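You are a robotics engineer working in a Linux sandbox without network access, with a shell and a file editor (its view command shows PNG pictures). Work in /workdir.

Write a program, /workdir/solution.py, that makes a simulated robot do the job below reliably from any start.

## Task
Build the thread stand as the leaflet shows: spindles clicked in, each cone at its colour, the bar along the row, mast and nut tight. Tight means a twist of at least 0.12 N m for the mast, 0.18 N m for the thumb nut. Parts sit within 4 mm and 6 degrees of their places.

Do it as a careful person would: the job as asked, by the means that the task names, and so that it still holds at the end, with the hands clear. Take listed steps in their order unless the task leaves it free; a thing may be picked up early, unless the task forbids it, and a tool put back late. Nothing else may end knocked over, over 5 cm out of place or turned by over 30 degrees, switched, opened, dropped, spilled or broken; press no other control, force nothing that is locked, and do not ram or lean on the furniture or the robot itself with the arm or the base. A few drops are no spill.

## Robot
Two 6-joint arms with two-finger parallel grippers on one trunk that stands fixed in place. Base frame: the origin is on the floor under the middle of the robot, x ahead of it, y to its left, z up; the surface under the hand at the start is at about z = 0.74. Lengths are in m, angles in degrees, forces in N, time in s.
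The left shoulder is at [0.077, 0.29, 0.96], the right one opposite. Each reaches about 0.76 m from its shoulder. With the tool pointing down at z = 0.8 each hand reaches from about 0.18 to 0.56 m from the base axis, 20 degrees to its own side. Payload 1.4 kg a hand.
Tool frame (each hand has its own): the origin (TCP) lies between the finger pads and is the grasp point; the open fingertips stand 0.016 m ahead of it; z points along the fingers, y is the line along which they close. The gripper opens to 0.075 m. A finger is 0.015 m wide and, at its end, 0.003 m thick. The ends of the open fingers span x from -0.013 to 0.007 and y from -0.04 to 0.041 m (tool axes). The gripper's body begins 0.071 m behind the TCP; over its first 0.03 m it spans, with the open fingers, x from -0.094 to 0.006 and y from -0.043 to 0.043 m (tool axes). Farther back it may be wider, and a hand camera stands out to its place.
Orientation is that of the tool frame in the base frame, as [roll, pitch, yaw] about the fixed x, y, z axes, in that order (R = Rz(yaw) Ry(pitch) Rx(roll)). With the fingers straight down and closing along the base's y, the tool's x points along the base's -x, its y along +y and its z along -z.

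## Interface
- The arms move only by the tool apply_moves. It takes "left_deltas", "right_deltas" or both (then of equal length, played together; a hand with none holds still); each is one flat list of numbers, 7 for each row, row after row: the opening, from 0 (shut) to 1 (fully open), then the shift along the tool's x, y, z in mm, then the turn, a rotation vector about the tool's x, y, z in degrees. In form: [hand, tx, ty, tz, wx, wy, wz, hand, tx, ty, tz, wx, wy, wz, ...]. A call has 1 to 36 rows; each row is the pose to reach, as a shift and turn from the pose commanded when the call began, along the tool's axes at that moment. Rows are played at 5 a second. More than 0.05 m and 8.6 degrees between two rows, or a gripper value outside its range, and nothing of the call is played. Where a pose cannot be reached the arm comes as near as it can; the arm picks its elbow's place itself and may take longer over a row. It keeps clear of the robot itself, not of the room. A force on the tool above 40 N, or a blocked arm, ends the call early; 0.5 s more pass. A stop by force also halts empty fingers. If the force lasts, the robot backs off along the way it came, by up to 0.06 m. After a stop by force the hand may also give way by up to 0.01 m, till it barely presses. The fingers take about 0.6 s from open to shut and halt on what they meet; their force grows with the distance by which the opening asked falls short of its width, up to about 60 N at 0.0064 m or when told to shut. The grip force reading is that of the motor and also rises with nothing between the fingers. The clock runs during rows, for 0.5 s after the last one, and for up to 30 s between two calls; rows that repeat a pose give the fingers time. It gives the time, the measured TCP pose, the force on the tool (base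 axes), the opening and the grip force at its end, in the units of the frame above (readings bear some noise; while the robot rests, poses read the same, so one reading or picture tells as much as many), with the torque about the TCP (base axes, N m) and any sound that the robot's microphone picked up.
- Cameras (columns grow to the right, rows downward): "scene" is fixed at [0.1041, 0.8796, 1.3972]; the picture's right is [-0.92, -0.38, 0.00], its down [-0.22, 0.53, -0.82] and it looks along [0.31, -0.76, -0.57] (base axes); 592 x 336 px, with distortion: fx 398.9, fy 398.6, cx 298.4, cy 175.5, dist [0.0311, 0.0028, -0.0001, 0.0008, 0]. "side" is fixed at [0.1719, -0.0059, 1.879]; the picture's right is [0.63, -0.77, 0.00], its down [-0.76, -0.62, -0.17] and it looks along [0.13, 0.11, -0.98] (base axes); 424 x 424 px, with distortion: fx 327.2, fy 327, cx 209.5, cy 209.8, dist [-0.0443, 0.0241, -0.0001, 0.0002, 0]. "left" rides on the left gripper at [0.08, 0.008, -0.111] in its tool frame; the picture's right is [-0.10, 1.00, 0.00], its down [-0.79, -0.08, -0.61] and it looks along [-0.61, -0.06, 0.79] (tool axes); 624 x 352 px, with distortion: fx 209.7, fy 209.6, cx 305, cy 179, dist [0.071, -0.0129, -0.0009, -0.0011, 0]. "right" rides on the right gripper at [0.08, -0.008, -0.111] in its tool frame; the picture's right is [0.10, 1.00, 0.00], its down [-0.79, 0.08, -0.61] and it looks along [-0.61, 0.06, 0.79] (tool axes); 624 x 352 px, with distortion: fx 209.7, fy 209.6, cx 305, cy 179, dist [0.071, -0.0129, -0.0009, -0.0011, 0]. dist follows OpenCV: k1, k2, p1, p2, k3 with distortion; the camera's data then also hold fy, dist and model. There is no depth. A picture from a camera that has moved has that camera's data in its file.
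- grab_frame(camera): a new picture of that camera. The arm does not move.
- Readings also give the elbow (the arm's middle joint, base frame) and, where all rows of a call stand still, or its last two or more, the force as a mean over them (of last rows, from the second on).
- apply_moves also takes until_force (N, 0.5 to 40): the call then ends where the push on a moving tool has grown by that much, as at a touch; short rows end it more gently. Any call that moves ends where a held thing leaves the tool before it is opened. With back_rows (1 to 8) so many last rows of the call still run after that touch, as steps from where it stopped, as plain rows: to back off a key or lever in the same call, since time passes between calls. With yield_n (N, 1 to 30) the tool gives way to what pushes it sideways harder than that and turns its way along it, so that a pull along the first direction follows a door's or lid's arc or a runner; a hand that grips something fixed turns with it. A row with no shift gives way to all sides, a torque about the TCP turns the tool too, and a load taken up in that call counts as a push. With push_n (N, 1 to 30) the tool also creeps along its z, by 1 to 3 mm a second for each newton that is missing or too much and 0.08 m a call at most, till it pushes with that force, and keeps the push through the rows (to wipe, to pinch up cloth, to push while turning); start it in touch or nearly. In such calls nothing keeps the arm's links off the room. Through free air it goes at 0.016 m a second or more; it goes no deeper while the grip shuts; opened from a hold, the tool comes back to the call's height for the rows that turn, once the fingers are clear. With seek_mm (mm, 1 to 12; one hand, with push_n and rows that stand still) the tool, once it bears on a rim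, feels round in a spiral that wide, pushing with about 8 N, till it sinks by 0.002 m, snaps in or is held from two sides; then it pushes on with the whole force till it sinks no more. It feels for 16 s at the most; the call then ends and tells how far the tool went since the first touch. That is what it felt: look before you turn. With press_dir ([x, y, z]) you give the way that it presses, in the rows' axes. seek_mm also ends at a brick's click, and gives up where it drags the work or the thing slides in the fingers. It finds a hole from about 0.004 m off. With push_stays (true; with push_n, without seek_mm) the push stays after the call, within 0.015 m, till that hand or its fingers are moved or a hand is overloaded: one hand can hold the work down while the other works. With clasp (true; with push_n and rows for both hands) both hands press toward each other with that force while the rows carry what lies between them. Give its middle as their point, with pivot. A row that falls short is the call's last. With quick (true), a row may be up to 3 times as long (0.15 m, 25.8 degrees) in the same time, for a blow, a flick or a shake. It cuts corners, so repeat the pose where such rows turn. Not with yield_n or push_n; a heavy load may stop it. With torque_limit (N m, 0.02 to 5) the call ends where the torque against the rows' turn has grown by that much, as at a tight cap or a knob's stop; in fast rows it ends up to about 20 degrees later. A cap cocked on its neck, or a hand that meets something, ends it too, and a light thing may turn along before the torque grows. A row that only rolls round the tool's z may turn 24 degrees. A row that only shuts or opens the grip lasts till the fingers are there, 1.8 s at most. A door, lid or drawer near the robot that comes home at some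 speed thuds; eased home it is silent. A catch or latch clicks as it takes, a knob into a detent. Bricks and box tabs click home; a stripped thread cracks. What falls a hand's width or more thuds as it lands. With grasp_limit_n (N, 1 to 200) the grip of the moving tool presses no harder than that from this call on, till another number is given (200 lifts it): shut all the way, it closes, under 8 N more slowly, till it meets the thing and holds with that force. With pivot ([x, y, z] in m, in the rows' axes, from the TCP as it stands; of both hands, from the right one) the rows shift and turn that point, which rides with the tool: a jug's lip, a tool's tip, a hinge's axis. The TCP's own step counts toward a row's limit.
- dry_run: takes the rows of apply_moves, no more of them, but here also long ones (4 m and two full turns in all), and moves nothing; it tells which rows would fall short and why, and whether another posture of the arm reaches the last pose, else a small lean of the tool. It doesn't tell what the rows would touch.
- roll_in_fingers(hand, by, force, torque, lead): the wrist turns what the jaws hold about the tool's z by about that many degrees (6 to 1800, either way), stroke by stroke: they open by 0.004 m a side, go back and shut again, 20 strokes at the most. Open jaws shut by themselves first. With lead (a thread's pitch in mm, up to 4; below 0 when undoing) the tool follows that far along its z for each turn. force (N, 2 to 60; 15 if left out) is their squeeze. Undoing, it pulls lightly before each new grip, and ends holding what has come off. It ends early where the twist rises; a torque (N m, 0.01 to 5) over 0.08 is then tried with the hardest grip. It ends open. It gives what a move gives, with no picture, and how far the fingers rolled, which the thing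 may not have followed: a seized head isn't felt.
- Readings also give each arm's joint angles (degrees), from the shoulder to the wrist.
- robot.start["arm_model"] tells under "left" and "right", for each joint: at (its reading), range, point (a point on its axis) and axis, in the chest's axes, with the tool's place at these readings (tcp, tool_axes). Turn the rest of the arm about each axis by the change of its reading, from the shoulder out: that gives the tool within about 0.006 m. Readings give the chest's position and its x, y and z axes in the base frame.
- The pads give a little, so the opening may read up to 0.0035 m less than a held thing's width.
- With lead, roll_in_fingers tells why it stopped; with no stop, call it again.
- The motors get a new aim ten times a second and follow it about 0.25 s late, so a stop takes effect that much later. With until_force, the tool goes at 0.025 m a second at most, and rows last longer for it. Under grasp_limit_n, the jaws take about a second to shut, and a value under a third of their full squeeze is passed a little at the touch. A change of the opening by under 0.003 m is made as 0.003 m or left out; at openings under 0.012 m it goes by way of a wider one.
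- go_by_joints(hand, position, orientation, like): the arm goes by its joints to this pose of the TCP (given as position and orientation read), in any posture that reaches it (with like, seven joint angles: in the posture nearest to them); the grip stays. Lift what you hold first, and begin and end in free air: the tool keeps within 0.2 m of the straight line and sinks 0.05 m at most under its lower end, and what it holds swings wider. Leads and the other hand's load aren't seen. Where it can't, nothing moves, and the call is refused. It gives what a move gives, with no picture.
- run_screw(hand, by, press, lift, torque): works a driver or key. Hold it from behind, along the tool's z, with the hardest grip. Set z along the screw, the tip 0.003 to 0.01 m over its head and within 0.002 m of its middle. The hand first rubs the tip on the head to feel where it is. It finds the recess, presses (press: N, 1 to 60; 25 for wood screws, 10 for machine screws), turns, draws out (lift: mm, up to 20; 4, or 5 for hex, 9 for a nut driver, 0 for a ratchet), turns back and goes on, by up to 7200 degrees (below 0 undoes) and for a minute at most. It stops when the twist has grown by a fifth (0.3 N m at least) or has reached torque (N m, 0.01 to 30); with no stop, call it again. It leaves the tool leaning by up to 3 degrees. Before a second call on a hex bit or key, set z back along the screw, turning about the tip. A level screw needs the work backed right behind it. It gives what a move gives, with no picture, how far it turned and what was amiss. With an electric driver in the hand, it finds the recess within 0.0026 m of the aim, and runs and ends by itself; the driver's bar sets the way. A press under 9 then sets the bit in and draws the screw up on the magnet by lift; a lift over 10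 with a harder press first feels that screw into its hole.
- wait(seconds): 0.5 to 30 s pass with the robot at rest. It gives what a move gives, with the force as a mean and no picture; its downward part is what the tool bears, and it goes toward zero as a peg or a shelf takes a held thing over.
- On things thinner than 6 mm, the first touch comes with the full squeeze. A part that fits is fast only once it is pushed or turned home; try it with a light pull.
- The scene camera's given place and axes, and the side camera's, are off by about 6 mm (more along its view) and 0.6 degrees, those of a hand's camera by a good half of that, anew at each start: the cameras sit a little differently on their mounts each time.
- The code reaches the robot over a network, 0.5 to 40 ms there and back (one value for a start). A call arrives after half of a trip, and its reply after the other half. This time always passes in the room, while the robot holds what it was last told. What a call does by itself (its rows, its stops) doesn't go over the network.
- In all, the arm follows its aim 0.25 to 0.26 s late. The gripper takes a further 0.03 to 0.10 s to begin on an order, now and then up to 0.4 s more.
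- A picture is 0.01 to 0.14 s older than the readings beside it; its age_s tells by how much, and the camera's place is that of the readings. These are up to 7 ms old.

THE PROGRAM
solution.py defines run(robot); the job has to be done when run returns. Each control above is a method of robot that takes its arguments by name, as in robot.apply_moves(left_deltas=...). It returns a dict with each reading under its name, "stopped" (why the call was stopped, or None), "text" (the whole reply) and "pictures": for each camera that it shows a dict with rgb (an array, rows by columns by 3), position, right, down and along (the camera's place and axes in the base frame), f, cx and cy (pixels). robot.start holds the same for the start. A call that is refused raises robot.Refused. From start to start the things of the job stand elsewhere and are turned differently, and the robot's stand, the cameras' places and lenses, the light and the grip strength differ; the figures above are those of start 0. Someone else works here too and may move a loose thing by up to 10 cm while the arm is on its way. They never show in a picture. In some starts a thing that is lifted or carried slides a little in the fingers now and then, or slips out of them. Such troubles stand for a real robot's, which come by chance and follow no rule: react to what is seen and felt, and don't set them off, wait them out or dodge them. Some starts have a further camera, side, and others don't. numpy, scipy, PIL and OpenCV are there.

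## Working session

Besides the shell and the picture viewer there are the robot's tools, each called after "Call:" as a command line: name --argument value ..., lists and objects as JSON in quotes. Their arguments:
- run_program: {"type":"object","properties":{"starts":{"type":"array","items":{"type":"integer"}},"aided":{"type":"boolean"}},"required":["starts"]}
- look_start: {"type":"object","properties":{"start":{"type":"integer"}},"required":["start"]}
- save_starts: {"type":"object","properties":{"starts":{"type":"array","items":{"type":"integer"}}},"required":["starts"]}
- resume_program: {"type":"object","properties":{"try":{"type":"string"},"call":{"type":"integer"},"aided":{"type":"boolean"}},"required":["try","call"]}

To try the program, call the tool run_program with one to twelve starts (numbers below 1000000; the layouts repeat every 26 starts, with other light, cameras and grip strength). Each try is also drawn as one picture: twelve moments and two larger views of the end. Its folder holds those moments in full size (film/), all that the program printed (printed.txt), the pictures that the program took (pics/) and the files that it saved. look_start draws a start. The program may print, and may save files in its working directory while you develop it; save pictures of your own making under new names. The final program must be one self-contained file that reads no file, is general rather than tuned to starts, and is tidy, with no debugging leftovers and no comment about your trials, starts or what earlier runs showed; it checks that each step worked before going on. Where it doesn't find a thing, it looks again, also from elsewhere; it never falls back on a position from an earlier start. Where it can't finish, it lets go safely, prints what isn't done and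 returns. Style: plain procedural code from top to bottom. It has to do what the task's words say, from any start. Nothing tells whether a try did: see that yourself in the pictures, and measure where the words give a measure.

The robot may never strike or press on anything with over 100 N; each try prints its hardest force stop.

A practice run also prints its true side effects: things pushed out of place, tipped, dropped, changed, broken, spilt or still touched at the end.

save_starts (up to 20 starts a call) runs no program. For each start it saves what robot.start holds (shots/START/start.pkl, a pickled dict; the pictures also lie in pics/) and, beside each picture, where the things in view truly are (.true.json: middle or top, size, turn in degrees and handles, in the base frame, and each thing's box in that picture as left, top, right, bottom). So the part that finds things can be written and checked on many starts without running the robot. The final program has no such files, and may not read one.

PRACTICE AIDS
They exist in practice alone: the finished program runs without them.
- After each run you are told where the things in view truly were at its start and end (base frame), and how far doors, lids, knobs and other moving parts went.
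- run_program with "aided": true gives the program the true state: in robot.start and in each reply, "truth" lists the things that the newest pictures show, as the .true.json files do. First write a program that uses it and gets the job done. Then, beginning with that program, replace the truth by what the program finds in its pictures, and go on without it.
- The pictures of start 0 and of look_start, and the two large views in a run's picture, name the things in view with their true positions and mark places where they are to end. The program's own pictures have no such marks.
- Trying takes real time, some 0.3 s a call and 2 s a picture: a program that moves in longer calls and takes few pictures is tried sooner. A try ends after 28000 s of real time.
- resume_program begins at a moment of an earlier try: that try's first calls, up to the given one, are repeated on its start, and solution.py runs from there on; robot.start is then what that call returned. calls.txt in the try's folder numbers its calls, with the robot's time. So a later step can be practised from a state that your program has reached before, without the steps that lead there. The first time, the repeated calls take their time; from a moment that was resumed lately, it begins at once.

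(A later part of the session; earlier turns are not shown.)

```bash
cd /workdir; cat src/d_room.py src/f_find.py
```

```text
# ---------------------------------------------------------------- the things and the room they take

SEATS = np.array([[-140, 5.2, 0], [-56, 5.2, 0], [56, 5.2, 0], [140, 5.2, 0]]) * MM
MIDDLE = np.array([0, 5.2, 0]) * MM
COLOURS = ['yellow', 'orange', 'teal', 'purple']


def solid(corners):
    corners = np.array(corners, float) * MM
    planes = np.unique(ConvexHull(corners).equations.round(7), axis=0)
    return SimpleNamespace(planes=planes, low=corners.min(0), high=corners.max(0))


def drum(r0, r1, z0, z1, x=0, y=0):
    return solid([(x + r * np.cos(a), y + r * np.sin(a), z)
                  for r, z in ((r0, z0), (r1, z1)) for a in np.arange(12) * 30 * DEG])


def block(x0, x1, y0, y1, z0, z1):
    return solid([(x, y, z) for x in (x0, x1) for y in (y0, y1) for z in (z0, z1)])


def finger(side, levels):
    return solid([(x, side * y, z) for z, back, thickness in levels for x in (6, back) for y in (0, thickness)])


def beads(a, b, radius, count):
    return np.c_[np.linspace(a, b, count), np.full(count, radius)] * MM


SOLIDS = {
    'base': [block(-180, 180, -50, 50, 0, 13)] + [drum(12, 12, 13, 28.5, x, 5.2) for x in (-140, -56, 0, 56, 140)],
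    'rack': [block(-115, 115, -30, 30, 0, 22)],
    'rest': [block(-101, 101, -20, 20, 0, 12)],
    'spindle': [drum(3.5, 3.5, 0, 99), drum(6.3, 6.3, 13, 15)],
    'mast': [drum(3.5, 3.5, 0, 11), drum(9.8, 9.8, 11, 18), drum(6, 6, 18, 185), drum(10.5, 10.5, 185, 211),
             drum(3, 3, 211, 230)],
    'dish': [drum(33, 33, 0, 4), drum(10, 10, 4, 15)],
    'adapter': [drum(18, 15, 0, 42)],
    'cone': [drum(30.5, 25, 8, 103), drum(18, 14.3, 0, 113)],
    'bar': [block(-158, 158, -9, 9, 0, 8)],
    'nut': [drum(7, 7, 0, 5), drum(12.2, 12.2, 5, 16)],
    'leaflet': [solid([(x, y, z) for x in (-220, 220) for y, z in ((0, 0), (110, 280), (300, 280), (300, 0))])],
    'zone': [block(0, 600, -900, 900, 0, 250), block(-250, 0, -900, 900, 0, 125)],
    'trunk': [block(-100, 150, -430, 430, 54, 114), block(-100, 150, -170, 170, 0, 54), block(-90, 30, -40, 40, 0, 1200),
              drum(42, 48, 114, 320, 62, 300), drum(42, 48, 114, 320, 62, -300)],
    'ledge': [block(-100, 162, -430, 430, 54, 114)],
    'palm': [block(-96, 7, -43, 43, -86, -56), drum(29, 29, -240, -86, -44), block(-44, 106, -16, 16, -140, -112)],
    **{name: [finger(side, [(16, -6, 3), (-20, -41, 15)]), finger(side, [(-20, -41, 15), (-58, -96, 29)])]
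       for name, side in (('finger+', 1), ('finger-', -1))}}
LOAD_BEADS = {
    'spindle': beads((0, 0, 6), (0, 0, 95), 7, 9),
    'mast': beads((0, 0, 9), (0, 0, 222), 10, 15),
    'dish': np.vstack([beads((x, -y, 4), (x, y, 4), 9, 4) for x, y in ((-22, 13), (-8, 24), (8, 24), (22, 13))]),
    'adapter': beads((0, 0, 12), (0, 0, 30), 20, 2),
    'cone': beads((0, 0, 22), (0, 0, 88), 33, 4),
    'bar': beads((-152, 0, 4), (152, 0, 4), 11, 21),
    'nut': beads((0, 0, 9), (0, 0, 9), 13, 1)}
FINGER_BEADS = np.vstack([beads((6 - r, r, z), (back + r, r, z), r, count) for z, back, r, count in (
    (14, -7, 2, 3), (9, -12, 2.5, 3), (2, -18, 3.5, 3), (-6, -26, 5, 3), (-15, -36, 6.5, 3), (-25, -48, 9, 3),
    (-36, -63, 12, 3), (-50, -88, 14.5, 4))])
HAND_BEADS = np.vstack([beads((-81, y, -71), (-8, y, -71), 16, 5) for y in (-28, 0, 28)] + [
    beads((-83, -25, -96), (-83, 25, -96), 16, 3), beads((-44, 0, -105), (-44, 0, -200), 33, 5),
    beads((0, 0, -124), (70, 0, -124), 13, 5), beads((90, 0, -124), (90, 0, -124), 22, 1)])
# What the controller keeps off the robot's body: the fully open hand with a margin.
GUARD_BEADS = np.vstack([beads(a, b, 15, count) * [1, side, 1, 1] for side in (1, -1) for a, b, count in (
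    ((5, 40, 14), (5, 45, -11), 3), ((5, 45, -11), (5, 62, -57), 4), ((-8, 40, 14), (-92, 62, -57), 9),
    ((5, 62, -57), (-92, 62, -57), 6), ((5, 62, -70), (-92, 62, -70), 6))] + [beads((0, 0, -124), (87, 0, -124), 31, 5)])


def make_thing(kind, place, R=np.eye(3), parent=None, colour=None):
    """A thing has its pose in its parent's axes: those of the room, of another thing or of an arm's tool."""
    return SimpleNamespace(kind=kind, colour=colour, parent=parent, place=np.array(place, float), R=R,
                           pivot=np.zeros(3), slack=np.zeros(6), bias=np.zeros(1),
                           seat=None, spot=None, tries=0, dips=0, entered=False, fast=False, home=False)


def lever(point, axes):
    """The twists of shifts along these axes and of turns about them through a point."""
    return np.block([[axes, np.cross(point, axes.T).T], [np.zeros((3, 3)), axes]])


def frame(thing, stances=None):
    """A thing's place and axes in the room, and for each adjustable vector the twists by which it moves the thing."""
    if thing is None:
        return np.zeros(3), np.eye(3), []
    if hasattr(thing, 'stance'):
        stance = stances[thing.name] if stances else thing.stance
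        p, R, axes, points = chain(thing, stance.q + stance.play + thing.zero + sag(thing, stance.q))
        joints = np.vstack([np.cross(points + thing.shift, axes).T, axes.T])
        return p + thing.shift, R, [(stance.play, joints), (thing.zero, joints), (thing.shift, np.eye(6, 3))]
    p, R, levers = frame(thing.parent, stances)
    pivot = p + R @ (thing.place + thing.R @ thing.pivot)
    R = R @ thing.R
    turned = R @ turn(thing.slack[3:])
    return pivot + R @ thing.slack[:3] - turned @ thing.pivot, turned, levers + [(thing.slack, lever(pivot, R))]


def place_of(thing):
    return frame(thing)[0]


def yaw_of(R):
    return np.arctan2(R[1, 0] - R[0, 1], R[0, 0] + R[1, 1])


def posed(yaw, tilt):
    """The axes of a thing whose top leans toward a heading by a tilt."""
    return turn(np.multiply.outer(yaw, UP)) @ turn([0, tilt, 0])


def lies(thing):
    return thing.parent is None and thing.R[2, 2] < 0.7


def put(thing, place, R, parent=None):
    """Sets a thing's pose, given in the room's axes, and what carries it from now on."""
    p0, R0, _ = frame(parent)
    thing.parent, thing.place, thing.R = parent, R0.T @ (place - p0), R0.T @ R
    thing.slack[:] = 0


def things_of(kind):
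    return [thing for thing in world.things if thing.kind == kind]


def forget(thing):
    world.things = [other for other in world.things if other is not thing]


def other_arm(arm):
    return world.arms[arm is world.arms[0]]


def arm_beads(arm, q, width, load=None):
    """Spheres that cover the hand, its load and the arm, the upper arm last: centres (n, m, 3) and radii (m)."""
    p, R, _, points = chain(arm, q + arm.zero + sag(arm, q))
    p, points = p + arm.shift, points + arm.shift
    jaw = FINGER_BEADS + [0, width / 2, 0, 0]
    local = [jaw, jaw * [1, -1, 1, 1], HAND_BEADS]
    if load is not None:
        (p_load, R_load, _), (p_tool, R_tool, _) = frame(load), frame(arm)
        own = LOAD_BEADS[load.kind]
        local.append(np.c_[(own[:, :3] @ R_load.T + p_load - p_tool) @ R_tool, own[:, 3]])
    local = np.vstack(local)
    centres, radii = [p[:, None] + local[:, :3] @ np.swapaxes(R, 1, 2)], [local[:, 3]]
    wrist = p + R @ [-0.044, 0, -0.166]
    for a, b, radius, count in ((wrist, wrist + 1.6 * (points[:, 4] - wrist), 0.036, 3),
                                (points[:, 4], points[:, 3], 0.042, 3), (points[:, 3], points[:, 2], 0.045, 7),
                                (points[:, 2], points[:, 1], 0.045, 6)):
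        centres.append(np.linspace(a, b, count, axis=1))
        radii.append(np.full(count, radius))
    return np.concatenate(centres, 1), np.concatenate(radii)


def gaps_to(thing, centres, radii):
    """How far each sphere is from a thing, up to 0.05 m."""
    p, R, _ = frame(thing)
    gaps = np.full(centres.shape[:-1], 0.05)
    radii = np.broadcast_to(radii, gaps.shape)
    solids = SOLIDS[thing.kind]
    low, high = np.min([s.low for s in solids], 0), np.max([s.high for s in solids], 0)
    middle, half = p + R @ (low + high) / 2, np.abs(R) @ (high - low) / 2 + 0.04
    near = np.abs(centres[..., 2] - middle[2]) < half[2] + radii
    near[near] = (np.abs(centres[near] - middle) < half + radii[near][:, None]).all(1)
    local = (centres[near] - p) @ R
    gaps[near] = np.min([(local @ s.planes[:, :3].T + s.planes[:, 3]).max(1) for s in solids], 0) - radii[near]
    return gaps


def clearance(arm, q, width, load=None, ignore=(), mind_other=True):
    """The smallest gap between the arm and anything else, for each of these postures."""
    centres, radii = arm_beads(arm, q, width, load)
    upper = centres[:, -6:]
    gaps = np.full(centres.shape[:2], 0.05)
    if mind_other:
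        other = other_arm(arm)
        theirs, their_radii = arm_beads(other, other.q[None], other.width, other.load)
        distance, index = cKDTree(theirs[0]).query(centres, distance_upper_bound=0.17)
        gaps = np.minimum(gaps, distance - np.append(their_radii, 0)[index] - radii - 0.025)
    gaps, centres, radii = np.minimum(gaps[:, :-6], gaps[:, -6:].min(1, keepdims=True)), centres[:, :-6], radii[:-6]
    gaps = np.minimum(gaps, centres[..., 2] - radii - TABLE + 10 * MM * (radii < 4 * MM))
    gaps = np.min([gaps, gaps_to(world.trunk, centres, radii + 4 * MM), gaps_to(world.ledge, centres, radii)], 0)
    for thing in world.things:
        if thing is not arm.load and not any(thing is skipped for skipped in ignore):
            gaps = np.minimum(gaps, gaps_to(thing, centres, radii))
    camera = centres[:, 2 * len(FINGER_BEADS) + len(HAND_BEADS) - 1, None]
    p, R, _, _ = chain(arm, q)
    guarded = gaps_to(world.trunk, p[:, None] + GUARD_BEADS[:, :3] @ np.swapaxes(R, 1, 2), GUARD_BEADS[:, 3])
    return np.min([gaps.min(1), guarded.min(1), np.linalg.norm(upper - camera, axis=2).min(1) - 0.08], 0)


def bearing(arm, place):
    """The heading from the arm's foot to a place."""
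    return np.arctan2(place[..., 1] - arm.point[0, 1], place[..., 0] - arm.point[0, 0])


def wrist_is_safe(q):
    return np.abs(q[..., 4] - 90 * DEG) < 70 * DEG


def find_route(arm, goal, width, margin):
    """A chain of postures to the goal that keeps a margin, checked lazily on a random roadmap; failures favour short legs."""
    ends = np.array([arm.q, goal])
    p, R = tool_pose(arm, ends)
    draw = world.random.uniform
    count = 160
    heading = draw(bearing(arm, p).min() - 0.4, bearing(arm, p).max() + 0.4, count)
    spots = arm.point[0] + np.c_[np.cos(heading), np.sin(heading), np.zeros(count)] * draw(0.22, 0.58, (count, 1))
    spots[:, 2] = draw(0.9, 1.17, count)
    axes = facing(heading + draw(-0.9, 0.9, count), draw(0.1, 1.0, count))
    side = np.arange(count // 2) % 2
    scatter = draw(0, 1, (len(side), 1))
    spots[:len(side)] = p[side] + scatter * draw(-0.09, 0.09, (len(side), 3)) + above(draw(0.02, 0.25, len(side)))
    axes[:len(side)] = turn(scatter * draw(-0.3, 0.3, (len(side), 3))) @ R[side]
    nodes, ok = solve(arm, spots, axes)
    nodes = nodes[ok & wrist_is_safe(nodes)]
    nodes = np.vstack([ends, nodes[clearance(arm, nodes, width, arm.load) > margin]])
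    lengths = np.linalg.norm((nodes[:, None] - nodes) * [0.5, 0.5, 0.35, 0.22, 0.22, 0.15], axis=2)
    end_gaps = clearance(arm, ends, width, arm.load)
    proven, blocked = np.zeros((2, *lengths.shape), bool)
    for failures in range(250):
        costs = lengths + 0.08 + failures * lengths ** 3 * ~proven
        total, before = dijkstra(costs * ~blocked, indices=0, return_predecessors=True)
        if not np.isfinite(total[1]):
            break
        route = [1]
        while route[0] != 0:
            route.insert(0, before[route[0]])
        for a, b in zip(route, route[1:]):
            if not proven[a, b]:
                path = np.linspace(nodes[a], nodes[b], int(lengths[a, b] / 0.008) + 3)
                away = np.linalg.norm(tool_pose(arm, path)[0][:, None] - p, axis=2)
                needed = np.minimum(margin, (end_gaps - 2 * MM + 0.15 * away).min(1))
                if (clearance(arm, path, width, arm.load) < needed).any():
                    blocked[a, b] = blocked[b, a] = True
                    break
                proven[a, b] = proven[b, a] = True
        else:
            return list(nodes[route[1:]])
    return None


def travel(arm, goal, opening=None):
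    """Goes to a posture round everything that is known."""
    arm.opening = arm.opening if opening is None else opening
    for margin in (0.028, 0.02, 0.015, 0.011, 0.008, 0.008):
        route = find_route(arm, goal, max(arm.width, arm.opening), margin)
        if route:
            return move_through(arm, route)
    raise Setback(f'the {arm.name} arm finds no free way')


def park(arm):
    """Takes the arm up and out to its own side."""
    side = np.sign(arm.point[0, 1])
    goal, _ = solve(arm, np.array([0.2, 0.58 * side, 1.09]), facing(60 * DEG * side, 25 * DEG))
    if np.abs(goal - arm.q).max() > 5 * DEG:
        travel(arm, goal)
        resync(arm)


# ---------------------------------------------------------------- finding things on the table

CELL = 3 * MM
GRID = np.stack(np.meshgrid(np.arange(0.12, 0.82, CELL), np.arange(-0.66, 0.716, CELL), indexing='ij'), -1)
TABLE_COLOUR = np.array([0.78, 0.89, 1.0])
# Each paint's redness and yellowness, their spread, and its least and greatest brightness.
PAINTS = {'table': (-0.038, -0.06, 0.04, 0.5, 1.7), 'grey': (0.002, 0.014, 0.04, 0.56, 3), 'dark': (0, 0, 0.06, 0, 0.62),
          'wood': (0.095, 0.16, 0.07, 0.3, 3), 'brass': (0.085, 0.25, 0.1, 0.3, 3), 'yellow': (0.085, 0.33, 0.11, 0.4, 3),
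          'orange': (0.28, 0.29, 0.13, 0.4, 3), 'teal': (-0.27, -0.11, 0.14, 0.2, 3), 'purple': (0.125, -0.14, 0.09, 0.2, 3)}


def disc(inner, outer):
    return lambda x, y: (np.hypot(x, y) >= inner) & (np.hypot(x, y) <= outer)


def oblong(length, width, hollow=None, at=(0, 0)):
    def covers(x, y):
        beyond = np.maximum(np.abs(x - at[0]) - length, np.abs(y - at[1]) - width)
        return (beyond <= 0) & (beyond >= -(hollow or np.inf))
    return covers


# What shows where a thing stands: paint, height, region (mm), and how much it counts, below 0 for its absence.
STENCILS = {
    'base': [('grey', 12, oblong(172, 44), 1), ('grey', 12, oblong(200, 70, 14), -1)] + [
        (colour, 12, oblong(22, 10, at=(x, -39)), 1) for colour, x in zip(COLOURS, (-140, -56, 56, 140))],
    'rack': [('wood', 22, oblong(113, 28), 1), ('wood', 4, oblong(113, 28), 1), ('wood', 22, oblong(127, 42, 10), -1),
             ('free', 0, oblong(135, 50, 14), 1)],
    'bar': [('grey', 8, oblong(156, 7), 2), ('grey', 8, oblong(170, 22, 10), -2), ('free', 0, oblong(170, 40, 12), 1)],
    'leaflet': [('grey', 4, oblong(210, 25, at=(0, 25)), 1), ('free', 0, oblong(210, 15, at=(0, 15)), -1),
                ('free', 0, oblong(210, 12, at=(0, -12)), 1)],
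    'dish': [('dark', 4, disc(0, 31), 1), ('dark', 4, disc(36, 44), -1), ('free', 0, disc(38, 48), 1)],
    'adapter': [('grey', 42, disc(4, 13), 1), ('grey', 22, disc(0, 14), 1), ('grey', 4, disc(0, 16), 1),
                ('free', 0, disc(0, 14), -1), ('free', 0, disc(26, 36), 3)],
    'cone': [('colour', 22, disc(0, 27), 1), ('colour', 90, disc(14, 24), 1), ('free', 0, disc(38, 50), 0.5)],
    'nut': [('brass', 12, disc(3, 11), 1), ('brass', 4, disc(0, 10), 1), ('free', 0, disc(18, 28), 2)]}
# The same for parts that lie on their sides, along x.
LYING_STENCILS = {
    'mast': [('thin', 10, oblong(112, 4), 3), ('thin', 10, oblong(130, 24, 10), -1)],
    'spindle': [('thin', 5, oblong(48, 2), 3), ('thin', 5, oblong(64, 18, 9), -1)],
    'adapter': [('grey', 16, oblong(19, 13), 2), ('free', 0, oblong(40, 36, 10), 1)],
    'cone': [('colour', 28, oblong(44, 22), 2), ('colour', 28, oblong(66, 46, 10), -1)],
    'nut': [('brass', 12, disc(0, 7), 1), ('free', 0, disc(18, 28), 1)]}


def table_pixels(view, height):
    """Where the cells of the grid at a height lie in a picture, and how much that picture counts for each."""
    eye, axes, _ = frame(view.arm.camera, view.stances)
    coarse = GRID[1::3, 1::3]
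    seen = (np.dstack([coarse, np.full(coarse.shape[:2], TABLE + height * MM)]) - eye) @ axes
    pixels, weight = (cv2.resize(values.astype(np.float32), None, fx=3, fy=3)
                      for values in (project(view.arm, seen), (seen[..., 2] > 0.05) / (seen ** 2).sum(2)))
    half = view.stances[view.arm.name].width / 2
    hand = np.array([(x, side * (y + half), z) for side in (1, -1) for x, y, z in (
        (0.009, 0.007, 0.02), (0.009, 0.036, -0.058), (-0.09, 0.036, -0.058))])
    mask = np.ones(view.rgb.shape[:2], np.float32)
    corners = project(view.arm, (hand - view.arm.camera.place) @ view.arm.camera.R)
    cv2.fillConvexPoly(mask, cv2.convexHull(np.vstack([corners, corners + [0, 300]]).astype(np.int32)), 0)
    return pixels, cv2.remap(mask, pixels, None, cv2.INTER_NEAREST) * weight


def balance(arm, views):
    """Sets a camera's gains so that the table gets its standard colour."""
    middle = (np.abs(GRID - [0.42, 0]) < [0.2, 0.45]).all(2)
    colours = []
    for view in views:
        pixels, weight = table_pixels(view, 0)
        colours.append(sample(view.rgb, pixels)[middle & (weight > 0)].astype(float))
    colours = np.vstack(colours)
    hues = colours / (colours.sum(1, keepdims=True) + 1)
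    arm.gain = TABLE_COLOUR / np.median(colours[np.abs(hues - np.median(hues, 0)).max(1) < 0.015], 0)


def likeness(image, paint):
    """How much each pixel looks like a paint; thin is whatever stands out from its surroundings."""
    soft = cv2.GaussianBlur(image, (0, 0), 0.6)
    if paint == 'thin':
        ground = cv2.medianBlur(np.clip(image * 120, 0, 255).astype(np.uint8), 21) / np.float32(120)
        return np.clip(np.linalg.norm(soft - ground, axis=2) / 0.2 - 0.2, 0, 1)
    redness, yellowness, spread, darkest, brightest = PAINTS[paint]
    r, g, b = np.moveaxis(soft, 2, 0)
    total, bright = r + g + b + 0.15, np.maximum(np.maximum(r, g), b)
    off = (((r - g) / total - redness) ** 2 + (((r + g) / 2 - b) / total - yellowness) ** 2) / spread ** 2
    return (np.exp(-off * off) * np.clip(np.minimum(bright - darkest, brightest - bright) / 0.12 + 0.5, 0, 1)).astype(np.float32)


def chart(views):
    """Gives a function that maps, for a paint and a height, how far the pictures agree that the paint is there.

    A cell is free where any picture shows the bare table in it.
    """
    @lru_cache(1)
    def painted(paint):
        return [likeness(image_of(view), paint) for view in views]

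    @lru_cache(None)
    def shown(paint, height):
        free, total, weights = 0, 0, 1
        for view, image in zip(views, painted('table' if paint == 'free' else paint)):
            pixels, weight = table_pixels(view, 0 if paint == 'free' else height)
            share = sample(image, pixels)
            free, total, weights = np.maximum(free, (weight > 0) * share), total + weight * share, weights + weight
        return free if paint == 'free' else total / weights
    return shown


def table_edges(free):
    """The lines that bound the largest patch of bare table."""
    bare = cv2.morphologyEx((free > 0.8).astype(np.uint8), cv2.MORPH_OPEN, np.ones((9, 9), np.uint8))
    _, labels = cv2.connectedComponents(bare)
    return ConvexHull(GRID[labels == np.bincount(labels[bare > 0]).argmax()]).equations


def inside_table(points):
    """How far points are from the table's nearest edge."""
    return -(points[..., :2] @ world.table[:, :2].T + world.table[:, 2]).max(-1)


def match(maps, stencil, colour, lift, yaws):
    """For each cell, how well a stencil fits there, and at which of these yaws."""
    x, y = np.mgrid[-74:75, -74:75] * CELL / MM
    scores, best_yaws = np.zeros((2, *GRID.shape[:2]), np.float32)
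    for yaw in yaws:
        score = 1
        for paint, height, region, weight in stencil:
            kernel = region(x * np.cos(yaw) + y * np.sin(yaw), y * np.cos(yaw) - x * np.sin(yaw)).astype(np.float32)
            kernel = kernel[np.ix_(*(np.abs(x[:, 0]) <= np.abs(axis[kernel > 0]).max() for axis in (x, y)))]
            shown = maps(colour if paint == 'colour' else paint, height + lift)
            share = cv2.filter2D(shown, -1, kernel / kernel.sum(), borderType=cv2.BORDER_CONSTANT)
            score = score * np.clip(share if weight > 0 else 1 - share, 0.03, 1) ** abs(weight)
        scores, best_yaws = np.maximum(scores, score), np.where(score > scores, yaw, best_yaws)
    return scores ** (1 / len(stencil)), best_yaws


def gaps_over(things, height):
    """How far each cell of the grid at a height is from the nearest of these things."""
    cells = np.dstack([GRID, np.full(GRID.shape[:2], TABLE + height * MM)])
    return reduce(np.minimum, (gaps_to(thing, cells, np.array(0.0)) for thing in things), np.ones(GRID.shape[:2]))


def without(maps, known):
    """The maps with the known things blanked out, all but the middle of the base."""
    plate = cv2.erode((gaps_over([world.base], 3) < 0).astype(np.uint8), np.ones((7, 7), np.uint8)) > 0
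    clear = (gaps_over(known, 3) > 6 * MM) & (gaps_over([thing for thing in known if thing.kind not in PARTS], 3) > 0.018)
    return lambda paint, height: maps(paint, height) * (plate | clear)


def spot(maps, kind, colour=None, count=1, known=(), lifts=(0,), lying=False):
    """The best fitting places for things of a kind, on the table or lifted, where no known ones are; each has a score."""
    yaws = np.arange(-180, 0, 3.0) * DEG if lying or kind in ('rack', 'bar') else np.zeros(1)
    yaws = np.arange(-135, -44, 3.0) * DEG if kind in ('base', 'leaflet') else yaws
    stencil, maps = (LYING_STENCILS if lying else STENCILS)[kind], without(maps, known) if kind in RODS else maps
    scores, yaws = np.swapaxes([match(maps, stencil, colour, lift, yaws) for lift in lifts], 0, 1)
    for score, lift in zip(scores, lifts):
        score[gaps_over(known, lift + 14 - 8 * lying) < (4 if lying else 12) * MM] = 0
    if lying:
        scores[:, inside_table(GRID) < 0.015] = 0
    found = []
    for _ in range(count):
        best = np.unravel_index(scores.argmax(), scores.shape)
        thing = make_thing(kind, [*GRID[best[1:]], TABLE + lifts[best[0]] * MM], posed(yaws[best], 0), colour=colour)
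        thing.score = scores[best]
        taken = (LYING[kind].middle + 0.01, 0.03) if lying else (0.04, 0.04)
        scores[:, np.linalg.norm((GRID - thing.place[:2]) @ thing.R[:2, :2] / taken, axis=2) < 1] = 0
        found.append(thing)
    return found
```

```bash
cd /workdir; cat src/h_plan.py src/j_run.py
```

```text
# ---------------------------------------------------------------- choosing arm, grip and heading


def handling(tip, width, hover, approach, rim, seat, release, dip, proof, pitches, force=200):
    return SimpleNamespace(tip=tip * MM, width=width * MM, hover=hover * MM, approach=approach * MM, rim=rim * MM,
                           seat=seat * MM, release=release * MM, dip=dip * MM, proof=proof * MM, force=force,
                           opening=min(WIDEST, (width + 20) * MM), pitches=np.arange(pitches[0], pitches[1] + 1, 5) * DEG)


# Height of the fingertips on the part and its width there; how far above the part and above its rim the hand starts
# to look; heights of its foot over the table at the rim, on its seat and where it may be let go; how far it is dipped
# past the rim, and how far it has to go to count as entered; the fingers' pitches.
PARTS = {'mast': handling(190, 21, 50, 30, 29.5, 17.5, 17.5, 7.5, 3.8, (5, 60)),
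         'spindle': handling(69, 7, 70, 40, 29.5, 17, 17, 9, 4.5, (5, 60)),
         'dish': handling(6.5, 20, 90, 40, 114, 33.5, 70, 15, 10, (-25, 60)),
         'adapter': handling(14, 33, 90, 40, 113.5, 48, 85, 15, 10, (-25, 60)),
         'cone': handling(75, 54, 70, 50, 91, 35.5, 37, 12, 6, (-20, 60), force=15),
         'bar': handling(2.5, 18, 80, 22, 247, 228.5, 228.5, 12, 7, (10, 45)),
         'nut': handling(6, 24, 90, 25, 247, 236.5, 239, 7, 2.6, (-25, 60))}
# For a part on its side: its tilt, the height of its axis, how far below that the fingertips go, where along it its
# middle is, and where it can be gripped.
LYING = {kind: SimpleNamespace(tilt=tilt * DEG, height=height * MM, wrap=wrap * MM, middle=middle * MM, holds=np.array(holds) * MM)
         for kind, tilt, height, wrap, middle, *holds in (
             ('mast', 90, 10, 8, 115, 198), ('spindle', 92, 5, 5.3, 50, 75, 88, 55, 35), ('adapter', 94, 15.5, 7, 21, 19),
             ('cone', 93, 28, 7, 56, 62, 78), ('nut', 90, 12, 7, 10, 11))}
LYING_PITCHES = np.array([-40, -35, -30, -25, -20, -10, 0, 10, 20, 30, 40]) * DEG
RODS = ('mast', 'spindle')
THREADED = ('mast', 'nut')
PAD = np.array([-1.5, 0, 9]) * MM
TURNS = np.arange(-110, 111, 10) * DEG
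NO_WAY = 50.0


def tip_over(hold, sense, at):
    """A hold with the part turned forward or back by a right angle, about a point of its axis."""
    axes = hold[1] @ posed(0, sense * 90 * DEG)
    return hold[0] + at * (hold[1][:, 2] - axes[:, 2]), axes


def make_grip(kind, arm, pitch, lean=0.0, draw=0.0, sense=0, at=None):
    """A way to take a part that stands, or that lies with its top ahead (sense 1) or behind (sense -1).

    hold is the part's foot and axes in the tool's axes; stand is the same as if it stood under the gripped point.
    """
    at = at or PARTS[kind].tip
    R = turn([-lean, 0, 0]) @ facing(0, pitch)
    height = at - (LYING[kind].wrap if sense else 17 * MM * abs(lean)) - (FINGER_EDGE[1:3] * [1, 0, 1] @ R[2]).min()
    stand = -R.T @ [-R[0] @ PAD, (height - 4 * MM) * np.tan(lean), height], R.T
    cost = abs(at - LYING[kind].holds[0]) / 0.02 if sense else (pitch / (25 * DEG) - 1) ** 2 + abs(draw) / (8 * MM)
    return SimpleNamespace(kind=kind, arm=arm, pitch=pitch, lean=lean, draw=draw, sense=sense, at=at, cost=cost, stand=stand,
                           hold=tip_over(stand, sense, at), opening=PARTS[kind].opening + 1.2 * abs(draw) - 4 * MM * abs(sense))


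def grips(part):
    """The ways to take a part. To stay off the robot's body, the hand may lean aside and draw the bar over as it shuts."""
    if lies(part):
        return [make_grip(part.kind, arm, pitch, sense=sense, at=at) for arm in world.arms for pitch in LYING_PITCHES
                for sense in (1, -1) for at in LYING[part.kind].holds]
    slants = [(0, 0)] + [(13 * DEG * side, draw * MM * side) for side in (1, -1) for draw in (7, 14)] * (part.kind == 'bar')
    return [make_grip(part.kind, arm, pitch, *slant) for arm in world.arms for pitch in PARTS[part.kind].pitches for slant in slants]


def upright_foot(part, grip):
    """Where a part's foot would be if it stood upright under the point that is gripped."""
    p, R, _ = frame(part)
    return p + (R[:, 2] - UP) * grip.at


def hold_of(part):
    (p, R, _), (p_tool, R_tool, _) = frame(part), frame(part.parent)
    return R_tool.T @ (p - p_tool), R_tool.T @ R


def tool_for(hold, foot, yaw, offset=np.zeros(3)):
    """The tool pose that has a held part upright with this heading, at an offset from a foot along its own axes."""
    heading = posed(np.ravel(yaw), 0).reshape(np.shape(yaw) + (3, 3))
    R = heading @ hold[1].T
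    return foot + apply(heading, offset) - R @ hold[0], R


def way_in(grip, rise):
    """The offset from which the hand comes down on a part."""
    return np.multiply.outer(rise, [np.tan(max(-grip.pitch, 0)), np.tan(grip.lean), 1]) + [0, grip.draw, 0]


def share_hidden(arm, q, target):
    """For each posture, how much of a small patch round a target is hidden from the hand's camera."""
    p, R = tool_pose(arm, q)
    poses = [(thing, *frame(thing)[:2]) for thing in world.things if thing.kind in PARTS and thing is not arm.load]
    blockers = [pose for pose in poses if 0.02 < np.hypot(*(pose[1] - target)[:2]) < 0.2] + [(world.ledge, *frame(world.ledge)[:2])]
    patch = target + np.array([(7, 0, 0), (-7, 0, 0), (0, 7, 0), (0, -7, 0)]) * MM
    return np.mean([hidden(p + R @ arm.camera.place, point, blockers) for point in patch], 0)


def column_costs(arm, hold, foot, yaws, offsets, width, ignore=(), watched=None):
    """For each heading, how awkward it is to move the hand through these offsets from a foot.

    watched is a height over the foot that the camera should see. After setbacks, chance has a say too.
    """
    q, ok = solve(arm, *tool_for(hold, foot, yaws[:, None], offsets))
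    room = np.minimum(q - arm.low, arm.high - q).min((1, 2))
    ok = (ok & wrist_is_safe(q)).all(1) & (room > 2 * DEG)
    costs = np.full(len(yaws), np.inf)
    if not ok.any():
        return costs
    q, postures = q[ok], q[ok].reshape(-1, 6)
    gaps = clearance(arm, postures, width, ignore=ignore, mind_other=False).reshape(len(q), -1).min(1)
    costs[ok] = np.where(gaps < (1 if arm.load else 2.5) * MM, np.inf, 5 * np.clip(1 - gaps / 0.016, 0, 1) ** 2 + (5 * DEG / room[ok]) ** 2
                         + (np.abs(q[..., 4] - 90 * DEG).max(1) / (70 * DEG)) ** 2
                         + (np.abs(q[..., 5]).max(1) / (130 * DEG)) ** 2 + (25 * DEG / q[..., 2].min(1)) ** 2)
    if watched is not None and np.isfinite(costs).any():
        costs[ok] += 5 * share_hidden(arm, postures, foot + watched * UP).reshape(len(q), -1).mean(1)
    return costs + np.clip(world.setbacks - 1, 0, 2) * (world.random.uniform() + world.random.uniform(size=len(yaws)))


def headings(arm, kind, foot, row, sense=0):
    """The headings that a part may be handled with; the bar and parts on their sides are gripped along their row."""
    along = yaw_of(frame(row)[1]) + np.array([0, np.pi])
    return along[[int(sense < 0)]] if sense else along if kind == 'bar' else bearing(arm, foot) + TURNS


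def best(costs, yaws):
    return costs.min(), yaws[costs.argmin()]


def beads_at(part, feet, axes):
    own = LOAD_BEADS[part.kind]
    return feet[:, None] + own[:, :3] @ np.swapaxes(axes, -1, -2), own[:, 3]


def room_for(part, feet, axes):
    """How far a part would be from all other things in each of these poses."""
    return np.min([gaps_to(thing, *beads_at(part, feet, axes)).min(1) for thing in world.things if thing is not part], 0)


def picking(part, grip, spot=None):
    """The cost and the heading of the best way to take a part with this grip, where it is or at another spot."""
    grip = make_grip(part.kind, grip.arm, grip.pitch) if spot and grip.lean else grip
    foot, (place, axes, _) = upright_foot(spot or part, grip), frame(spot or part)
    yaws = headings(grip.arm, part.kind, foot, spot or part, grip.sense)
    way = way_in(grip, [5 * MM * abs(grip.sense), 0.025, 0.05, PARTS[part.kind].hover])
    costs = column_costs(grip.arm, grip.stand, foot, yaws, way, grip.opening + 4 * MM,
                         [part] + things_of('rest') * (part.kind == 'bar' and not spot), grip.at * (1 if grip.sense else 0.6))
    if way[:, :2].any() and np.isfinite(costs).any():
        for offset in way[2:]:
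            costs[room_for(part, place + posed(yaws, 0) @ offset, axes) < 3 * MM] = np.inf
    return best(costs, yaws)


def on_base(seat, height):
    p, R, _ = frame(world.base)
    return p + R @ (seat + height * UP)


def clockwise_runs(costs):
    """For each heading, over how many further headings the hand can turn clockwise."""
    runs = np.zeros(len(costs), int)
    for k in range(1, len(costs)):
        runs[k] = runs[k - 1] + 1 if np.isfinite(costs[k] + costs[k - 1]) else 0
    return runs


def placing(arm, kind, hold, seat):
    """The cost and the heading of the best way to bring a held part down to its seat."""
    data, foot = PARTS[kind], on_base(seat, 0)
    yaws = headings(arm, kind, foot, world.base)
    heights = np.linspace(data.release, data.rim + data.approach, 5)
    costs = column_costs(arm, hold, foot, yaws, above(heights), data.width + 16 * MM, watched=data.rim)
    if kind in THREADED:
        runs = clockwise_runs(column_costs(arm, hold, foot, yaws, above([data.rim - 8 * MM, data.rim + 0.02]), data.opening))
        costs += np.where(runs >= 6, 0.3 * np.clip(10 - runs, 0, 4), np.inf)
    elif data.release > data.seat:
        costs += np.isinf(column_costs(arm, hold, foot, yaws, above([data.seat + 5 * MM]), data.width + 16 * MM))
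    return best(costs, yaws)


def picking_costs(part, spot=None, wanted=True):
    options = grips(part)
    return np.array([picking(part, grip, spot)[0] + grip.cost if asked else np.inf
                     for grip, asked in zip(options, np.broadcast_to(wanted, len(options)))])


def placing_costs(part, seat):
    """For each grip, the cost of bringing a part to a seat; the fingers must point down by at least a little."""
    return np.array([np.inf if grip.lean or grip.sense < 0 or grip.hold[1][2, 2] > -0.3 else placing(grip.arm, part.kind, grip.hold, seat)[0]
                     for grip in grips(part)])


def stack_at(seat):
    return [thing for thing in world.things if thing.parent is world.base and abs(thing.place[0] - seat[0]) < 0.01]


def open_seats(kind):
    return [seat for seat in ([MIDDLE] if kind in ('mast', 'bar', 'nut') else SEATS)
            if all(thing.kind != kind for thing in stack_at(seat))]


def belongs(part, seat):
    return part.colour is None or SEATS[COLOURS.index(part.colour), 0] == seat[0]


def free_spots(part, lying):
    """Places on the table with room for a part to stand or to lie, the middle ones first."""
    turns = np.arange(0, 360, 30) if lying else [0, 45, 90, 135] if part.kind == 'bar' else [0]
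    x, y, yaws = (values.ravel() for values in np.meshgrid(np.arange(0.24, 0.6, 0.04), np.arange(-0.4, 0.46, 0.05), np.array(turns) * DEG))
    feet, axes = np.c_[x, y, np.full(len(x), TABLE)], posed(yaws, lying * 90 * DEG)
    if lying:
        feet += LYING[part.kind].height * UP - LYING[part.kind].holds[0] * axes[..., 2]
    centres, radii = beads_at(part, feet, axes)
    ok = (room_for(part, feet, axes) > (0.015 if lying else 0.03)) & ((inside_table(centres) - radii).min(1) > 0.025)
    order = np.argsort(np.hypot(x - 0.38, y) + lying * world.random.uniform(0, 0.3, len(x)))
    return [make_thing(part.kind, feet[k], axes[k]) for k in order if ok[k]]


def plan_relay(part, taking, bringing):
    """The grip and the free spot by which a part gets to where it can be taken to its seat."""
    options, wanted = [], (taking < min(np.sort(taking)[10], NO_WAY)) | (bringing < NO_WAY)
    for spot in free_spots(part, lies(part))[:150 if lies(part) else 40] * int(taking.min() < NO_WAY):
        standing = picking_costs(part, spot, wanted | (not lies(part)))
        cost = (taking + standing).min() + (standing + bringing).min()
        if cost < NO_WAY:
            options.append((cost, grips(part)[(taking + standing).argmin()], spot))
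        if len(options) == 6:
            break
    return min(options, key=lambda option: option[0])[1:] if options else None


def plan_next(kind):
    """Which part to take next, with which grip, for which seat, and where to set it down on the way, if need be."""
    dev_snapshot('plan', kind)  # DEV
    parts, seats = [part for part in things_of(kind) if not is_placed(part)], open_seats(kind)
    parts = [part for part in parts if lies(part)] or parts
    if not parts:
        raise Setback(f'no {kind} is in sight')
    taking, bringing = [picking_costs(part) for part in parts], [placing_costs(parts[0], seat) for seat in seats]
    costs = np.array([[min((a + b).min(), NO_WAY) if belongs(part, seat) else 10 * NO_WAY
                       for seat, b in zip(seats, bringing)] for part, a in zip(parts, taking)])
    for i, j in sorted(zip(*linear_sum_assignment(costs)), key=lambda pair: (abs(seats[pair[1]][0]), costs[pair])):
        say('plan', kind, place_of(parts[i]) * 1000, seats[j][0], 'cost %.1f' % costs[i, j])  # DEV
        if costs[i, j] < NO_WAY:
            return parts[i], grips(parts[i])[(taking[i] + bringing[j]).argmin()], seats[j], None
        if belongs(parts[i], seats[j]) and (kind not in RODS or lies(parts[i])):
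            relay = plan_relay(parts[i], taking[i], bringing[j])
            if relay:
                return parts[i], relay[0], seats[j], relay[1]
    raise Setback(f'no {kind} can be brought to its seat')


def plan_bar_ahead(bar):
    """The grip and the spot to which to move the bar now, if the cones would leave no room to take it later."""
    taking, bringing = picking_costs(bar), placing_costs(bar, MIDDLE)
    present = world.things
    world.things = present + [make_thing('cone', seat + PARTS['cone'].seat * UP, parent=world.base) for seat in SEATS]
    relay = plan_relay(bar, taking, bringing) if (picking_costs(bar) + bringing).min() > 7 else None
    world.things = present
    return relay


# ---------------------------------------------------------------- the job

ORDER = ['mast', 'spindle', 'dish', 'adapter', 'cone', 'bar', 'nut']
PATIENCE = 9


def held_part():
    return world.arms[0].load or world.arms[1].load


def unfinished():
    """The parts that are on their seats, but not known to be home."""
    return [thing for thing in world.things if is_placed(thing) and not thing.home]


def note_loss(part):
    """A part has left the fingers; over its seat, it may have fallen onto it."""
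    over_seat = np.hypot(*(place_of(part) - on_base(part.seat, 0))[:2]) < 0.015
    part.parent.load, part.pivot, part.entered, part.fast = None, np.zeros(3), False, part.kind not in RODS + THREADED
    put(part, on_base(part.seat, PARTS[part.kind].seat), frame(world.base)[1], world.base)
    if not over_seat:
        forget(part)


def back_off(arm):
    """Frees a hand after a setback and lifts it clear; a part that is still in the fingers stays there."""
    part = arm.load
    if part and not has_hold(arm, part.kind):
        note_loss(part)
    if arm.load and arm.load.entered:
        return
    if not arm.load and arm.opening == 0:
        set_fingers(arm, min(WIDEST, max(arm.width, PARTS[part.kind].width if part else 0) + 16 * MM))
    for _ in range(7):
        if clearance(arm, arm.q[None], arm.width, arm.load, mind_other=False)[0] < 0.016:
            rise(arm, 0.02)


def recover(setback):
    """Frees the hands and, unless the held part is just to be tried again, finds out how things stand now."""
    for arm in world.arms:
        back_off(arm)
    part = held_part()
    if world.calibrated and not (part and (part.entered or isinstance(setback, Miss))):
        views = look_round(1)
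        take_stock(views)
        for part in unfinished():
            check_seated(world.arms[0], part)
            if not any(thing is part for thing in world.things):
                take_stock(views)
        seek_fallen(views)


def advance(kind):
    """Does the next thing that the parts of a kind need."""
    dev_snapshot('advance', kind)  # DEV
    part = held_part()
    if not part and unfinished():
        part = unfinished()[0]
        return tighten(part) if part.kind in THREADED else seat_again(part)
    if not part:
        bar = things_of('bar') if kind == 'cone' and len(open_seats(kind)) == 4 else []
        relay = plan_bar_ahead(bar[0]) if bar else None
        part, grip, seat, spot = (bar[0], relay[0], MIDDLE, relay[1]) if relay else plan_next(kind)
        part.seat, part.spot, part.tries = seat, spot, 0
        take(part, grip)
    part.tries += 1
    if part.spot or (part.tries > (4 if part.kind in RODS else 2) and not part.entered):
        set_down(part, part.spot or part.origin)
    else:
        assemble(part, part.seat)


def undone():
    return [kind for kind in ORDER if open_seats(kind) or not all(thing.home for thing in things_of(kind))]


def stand_clear():
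    """Lets go of what is still held, where it is safe, and takes both hands away."""
    part = held_part()
    if part and part.entered:
        withdraw(part, part.seat)
    elif part:
        set_down(part, part.origin)
    for arm in world.arms:
        park(arm)


def set_up(robot):
    world.robot, world.heard, world.random = robot, [], np.random.default_rng(0)
    world.arms = make_arm('left'), make_arm('right')
    world.trunk, world.ledge, world.base = make_thing('trunk', [0, 0, TABLE]), make_thing('ledge', [0, 0, TABLE]), None
    world.things, world.calibrated, world.setbacks = [], False, 0
    for arm in world.arms:
        mount_camera(arm)


def run(robot):
    set_up(robot)
    dev_resume(robot)  # DEV
    setback = None
    while undone() and world.setbacks < PATIENCE:
        finished = sum(thing.home for thing in world.things)
        try:
            if setback:
                recover(setback)
            setback = None
            if not world.calibrated:
                first_survey(min(world.setbacks, 1))
            if undone():
                advance(undone()[0])
        except (Setback, robot.Refused) as trouble:
            print(f'setback: {trouble}')
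            setback, world.setbacks = trouble, world.setbacks + 1
            if world.setbacks > DEV.patience: return  # DEV
        if sum(thing.home for thing in world.things) > finished:
            world.setbacks = int(bool(setback))
    for _ in range(3):
        try:
            for arm in world.arms * bool(setback):
                back_off(arm)
            stand_clear()
            break
        except (Setback, robot.Refused) as trouble:
            print(f'clearing the hands: {trouble}')
            setback = trouble
    print('not done: ' + ', '.join(undone()) if undone() else 'the thread stand is built')
```

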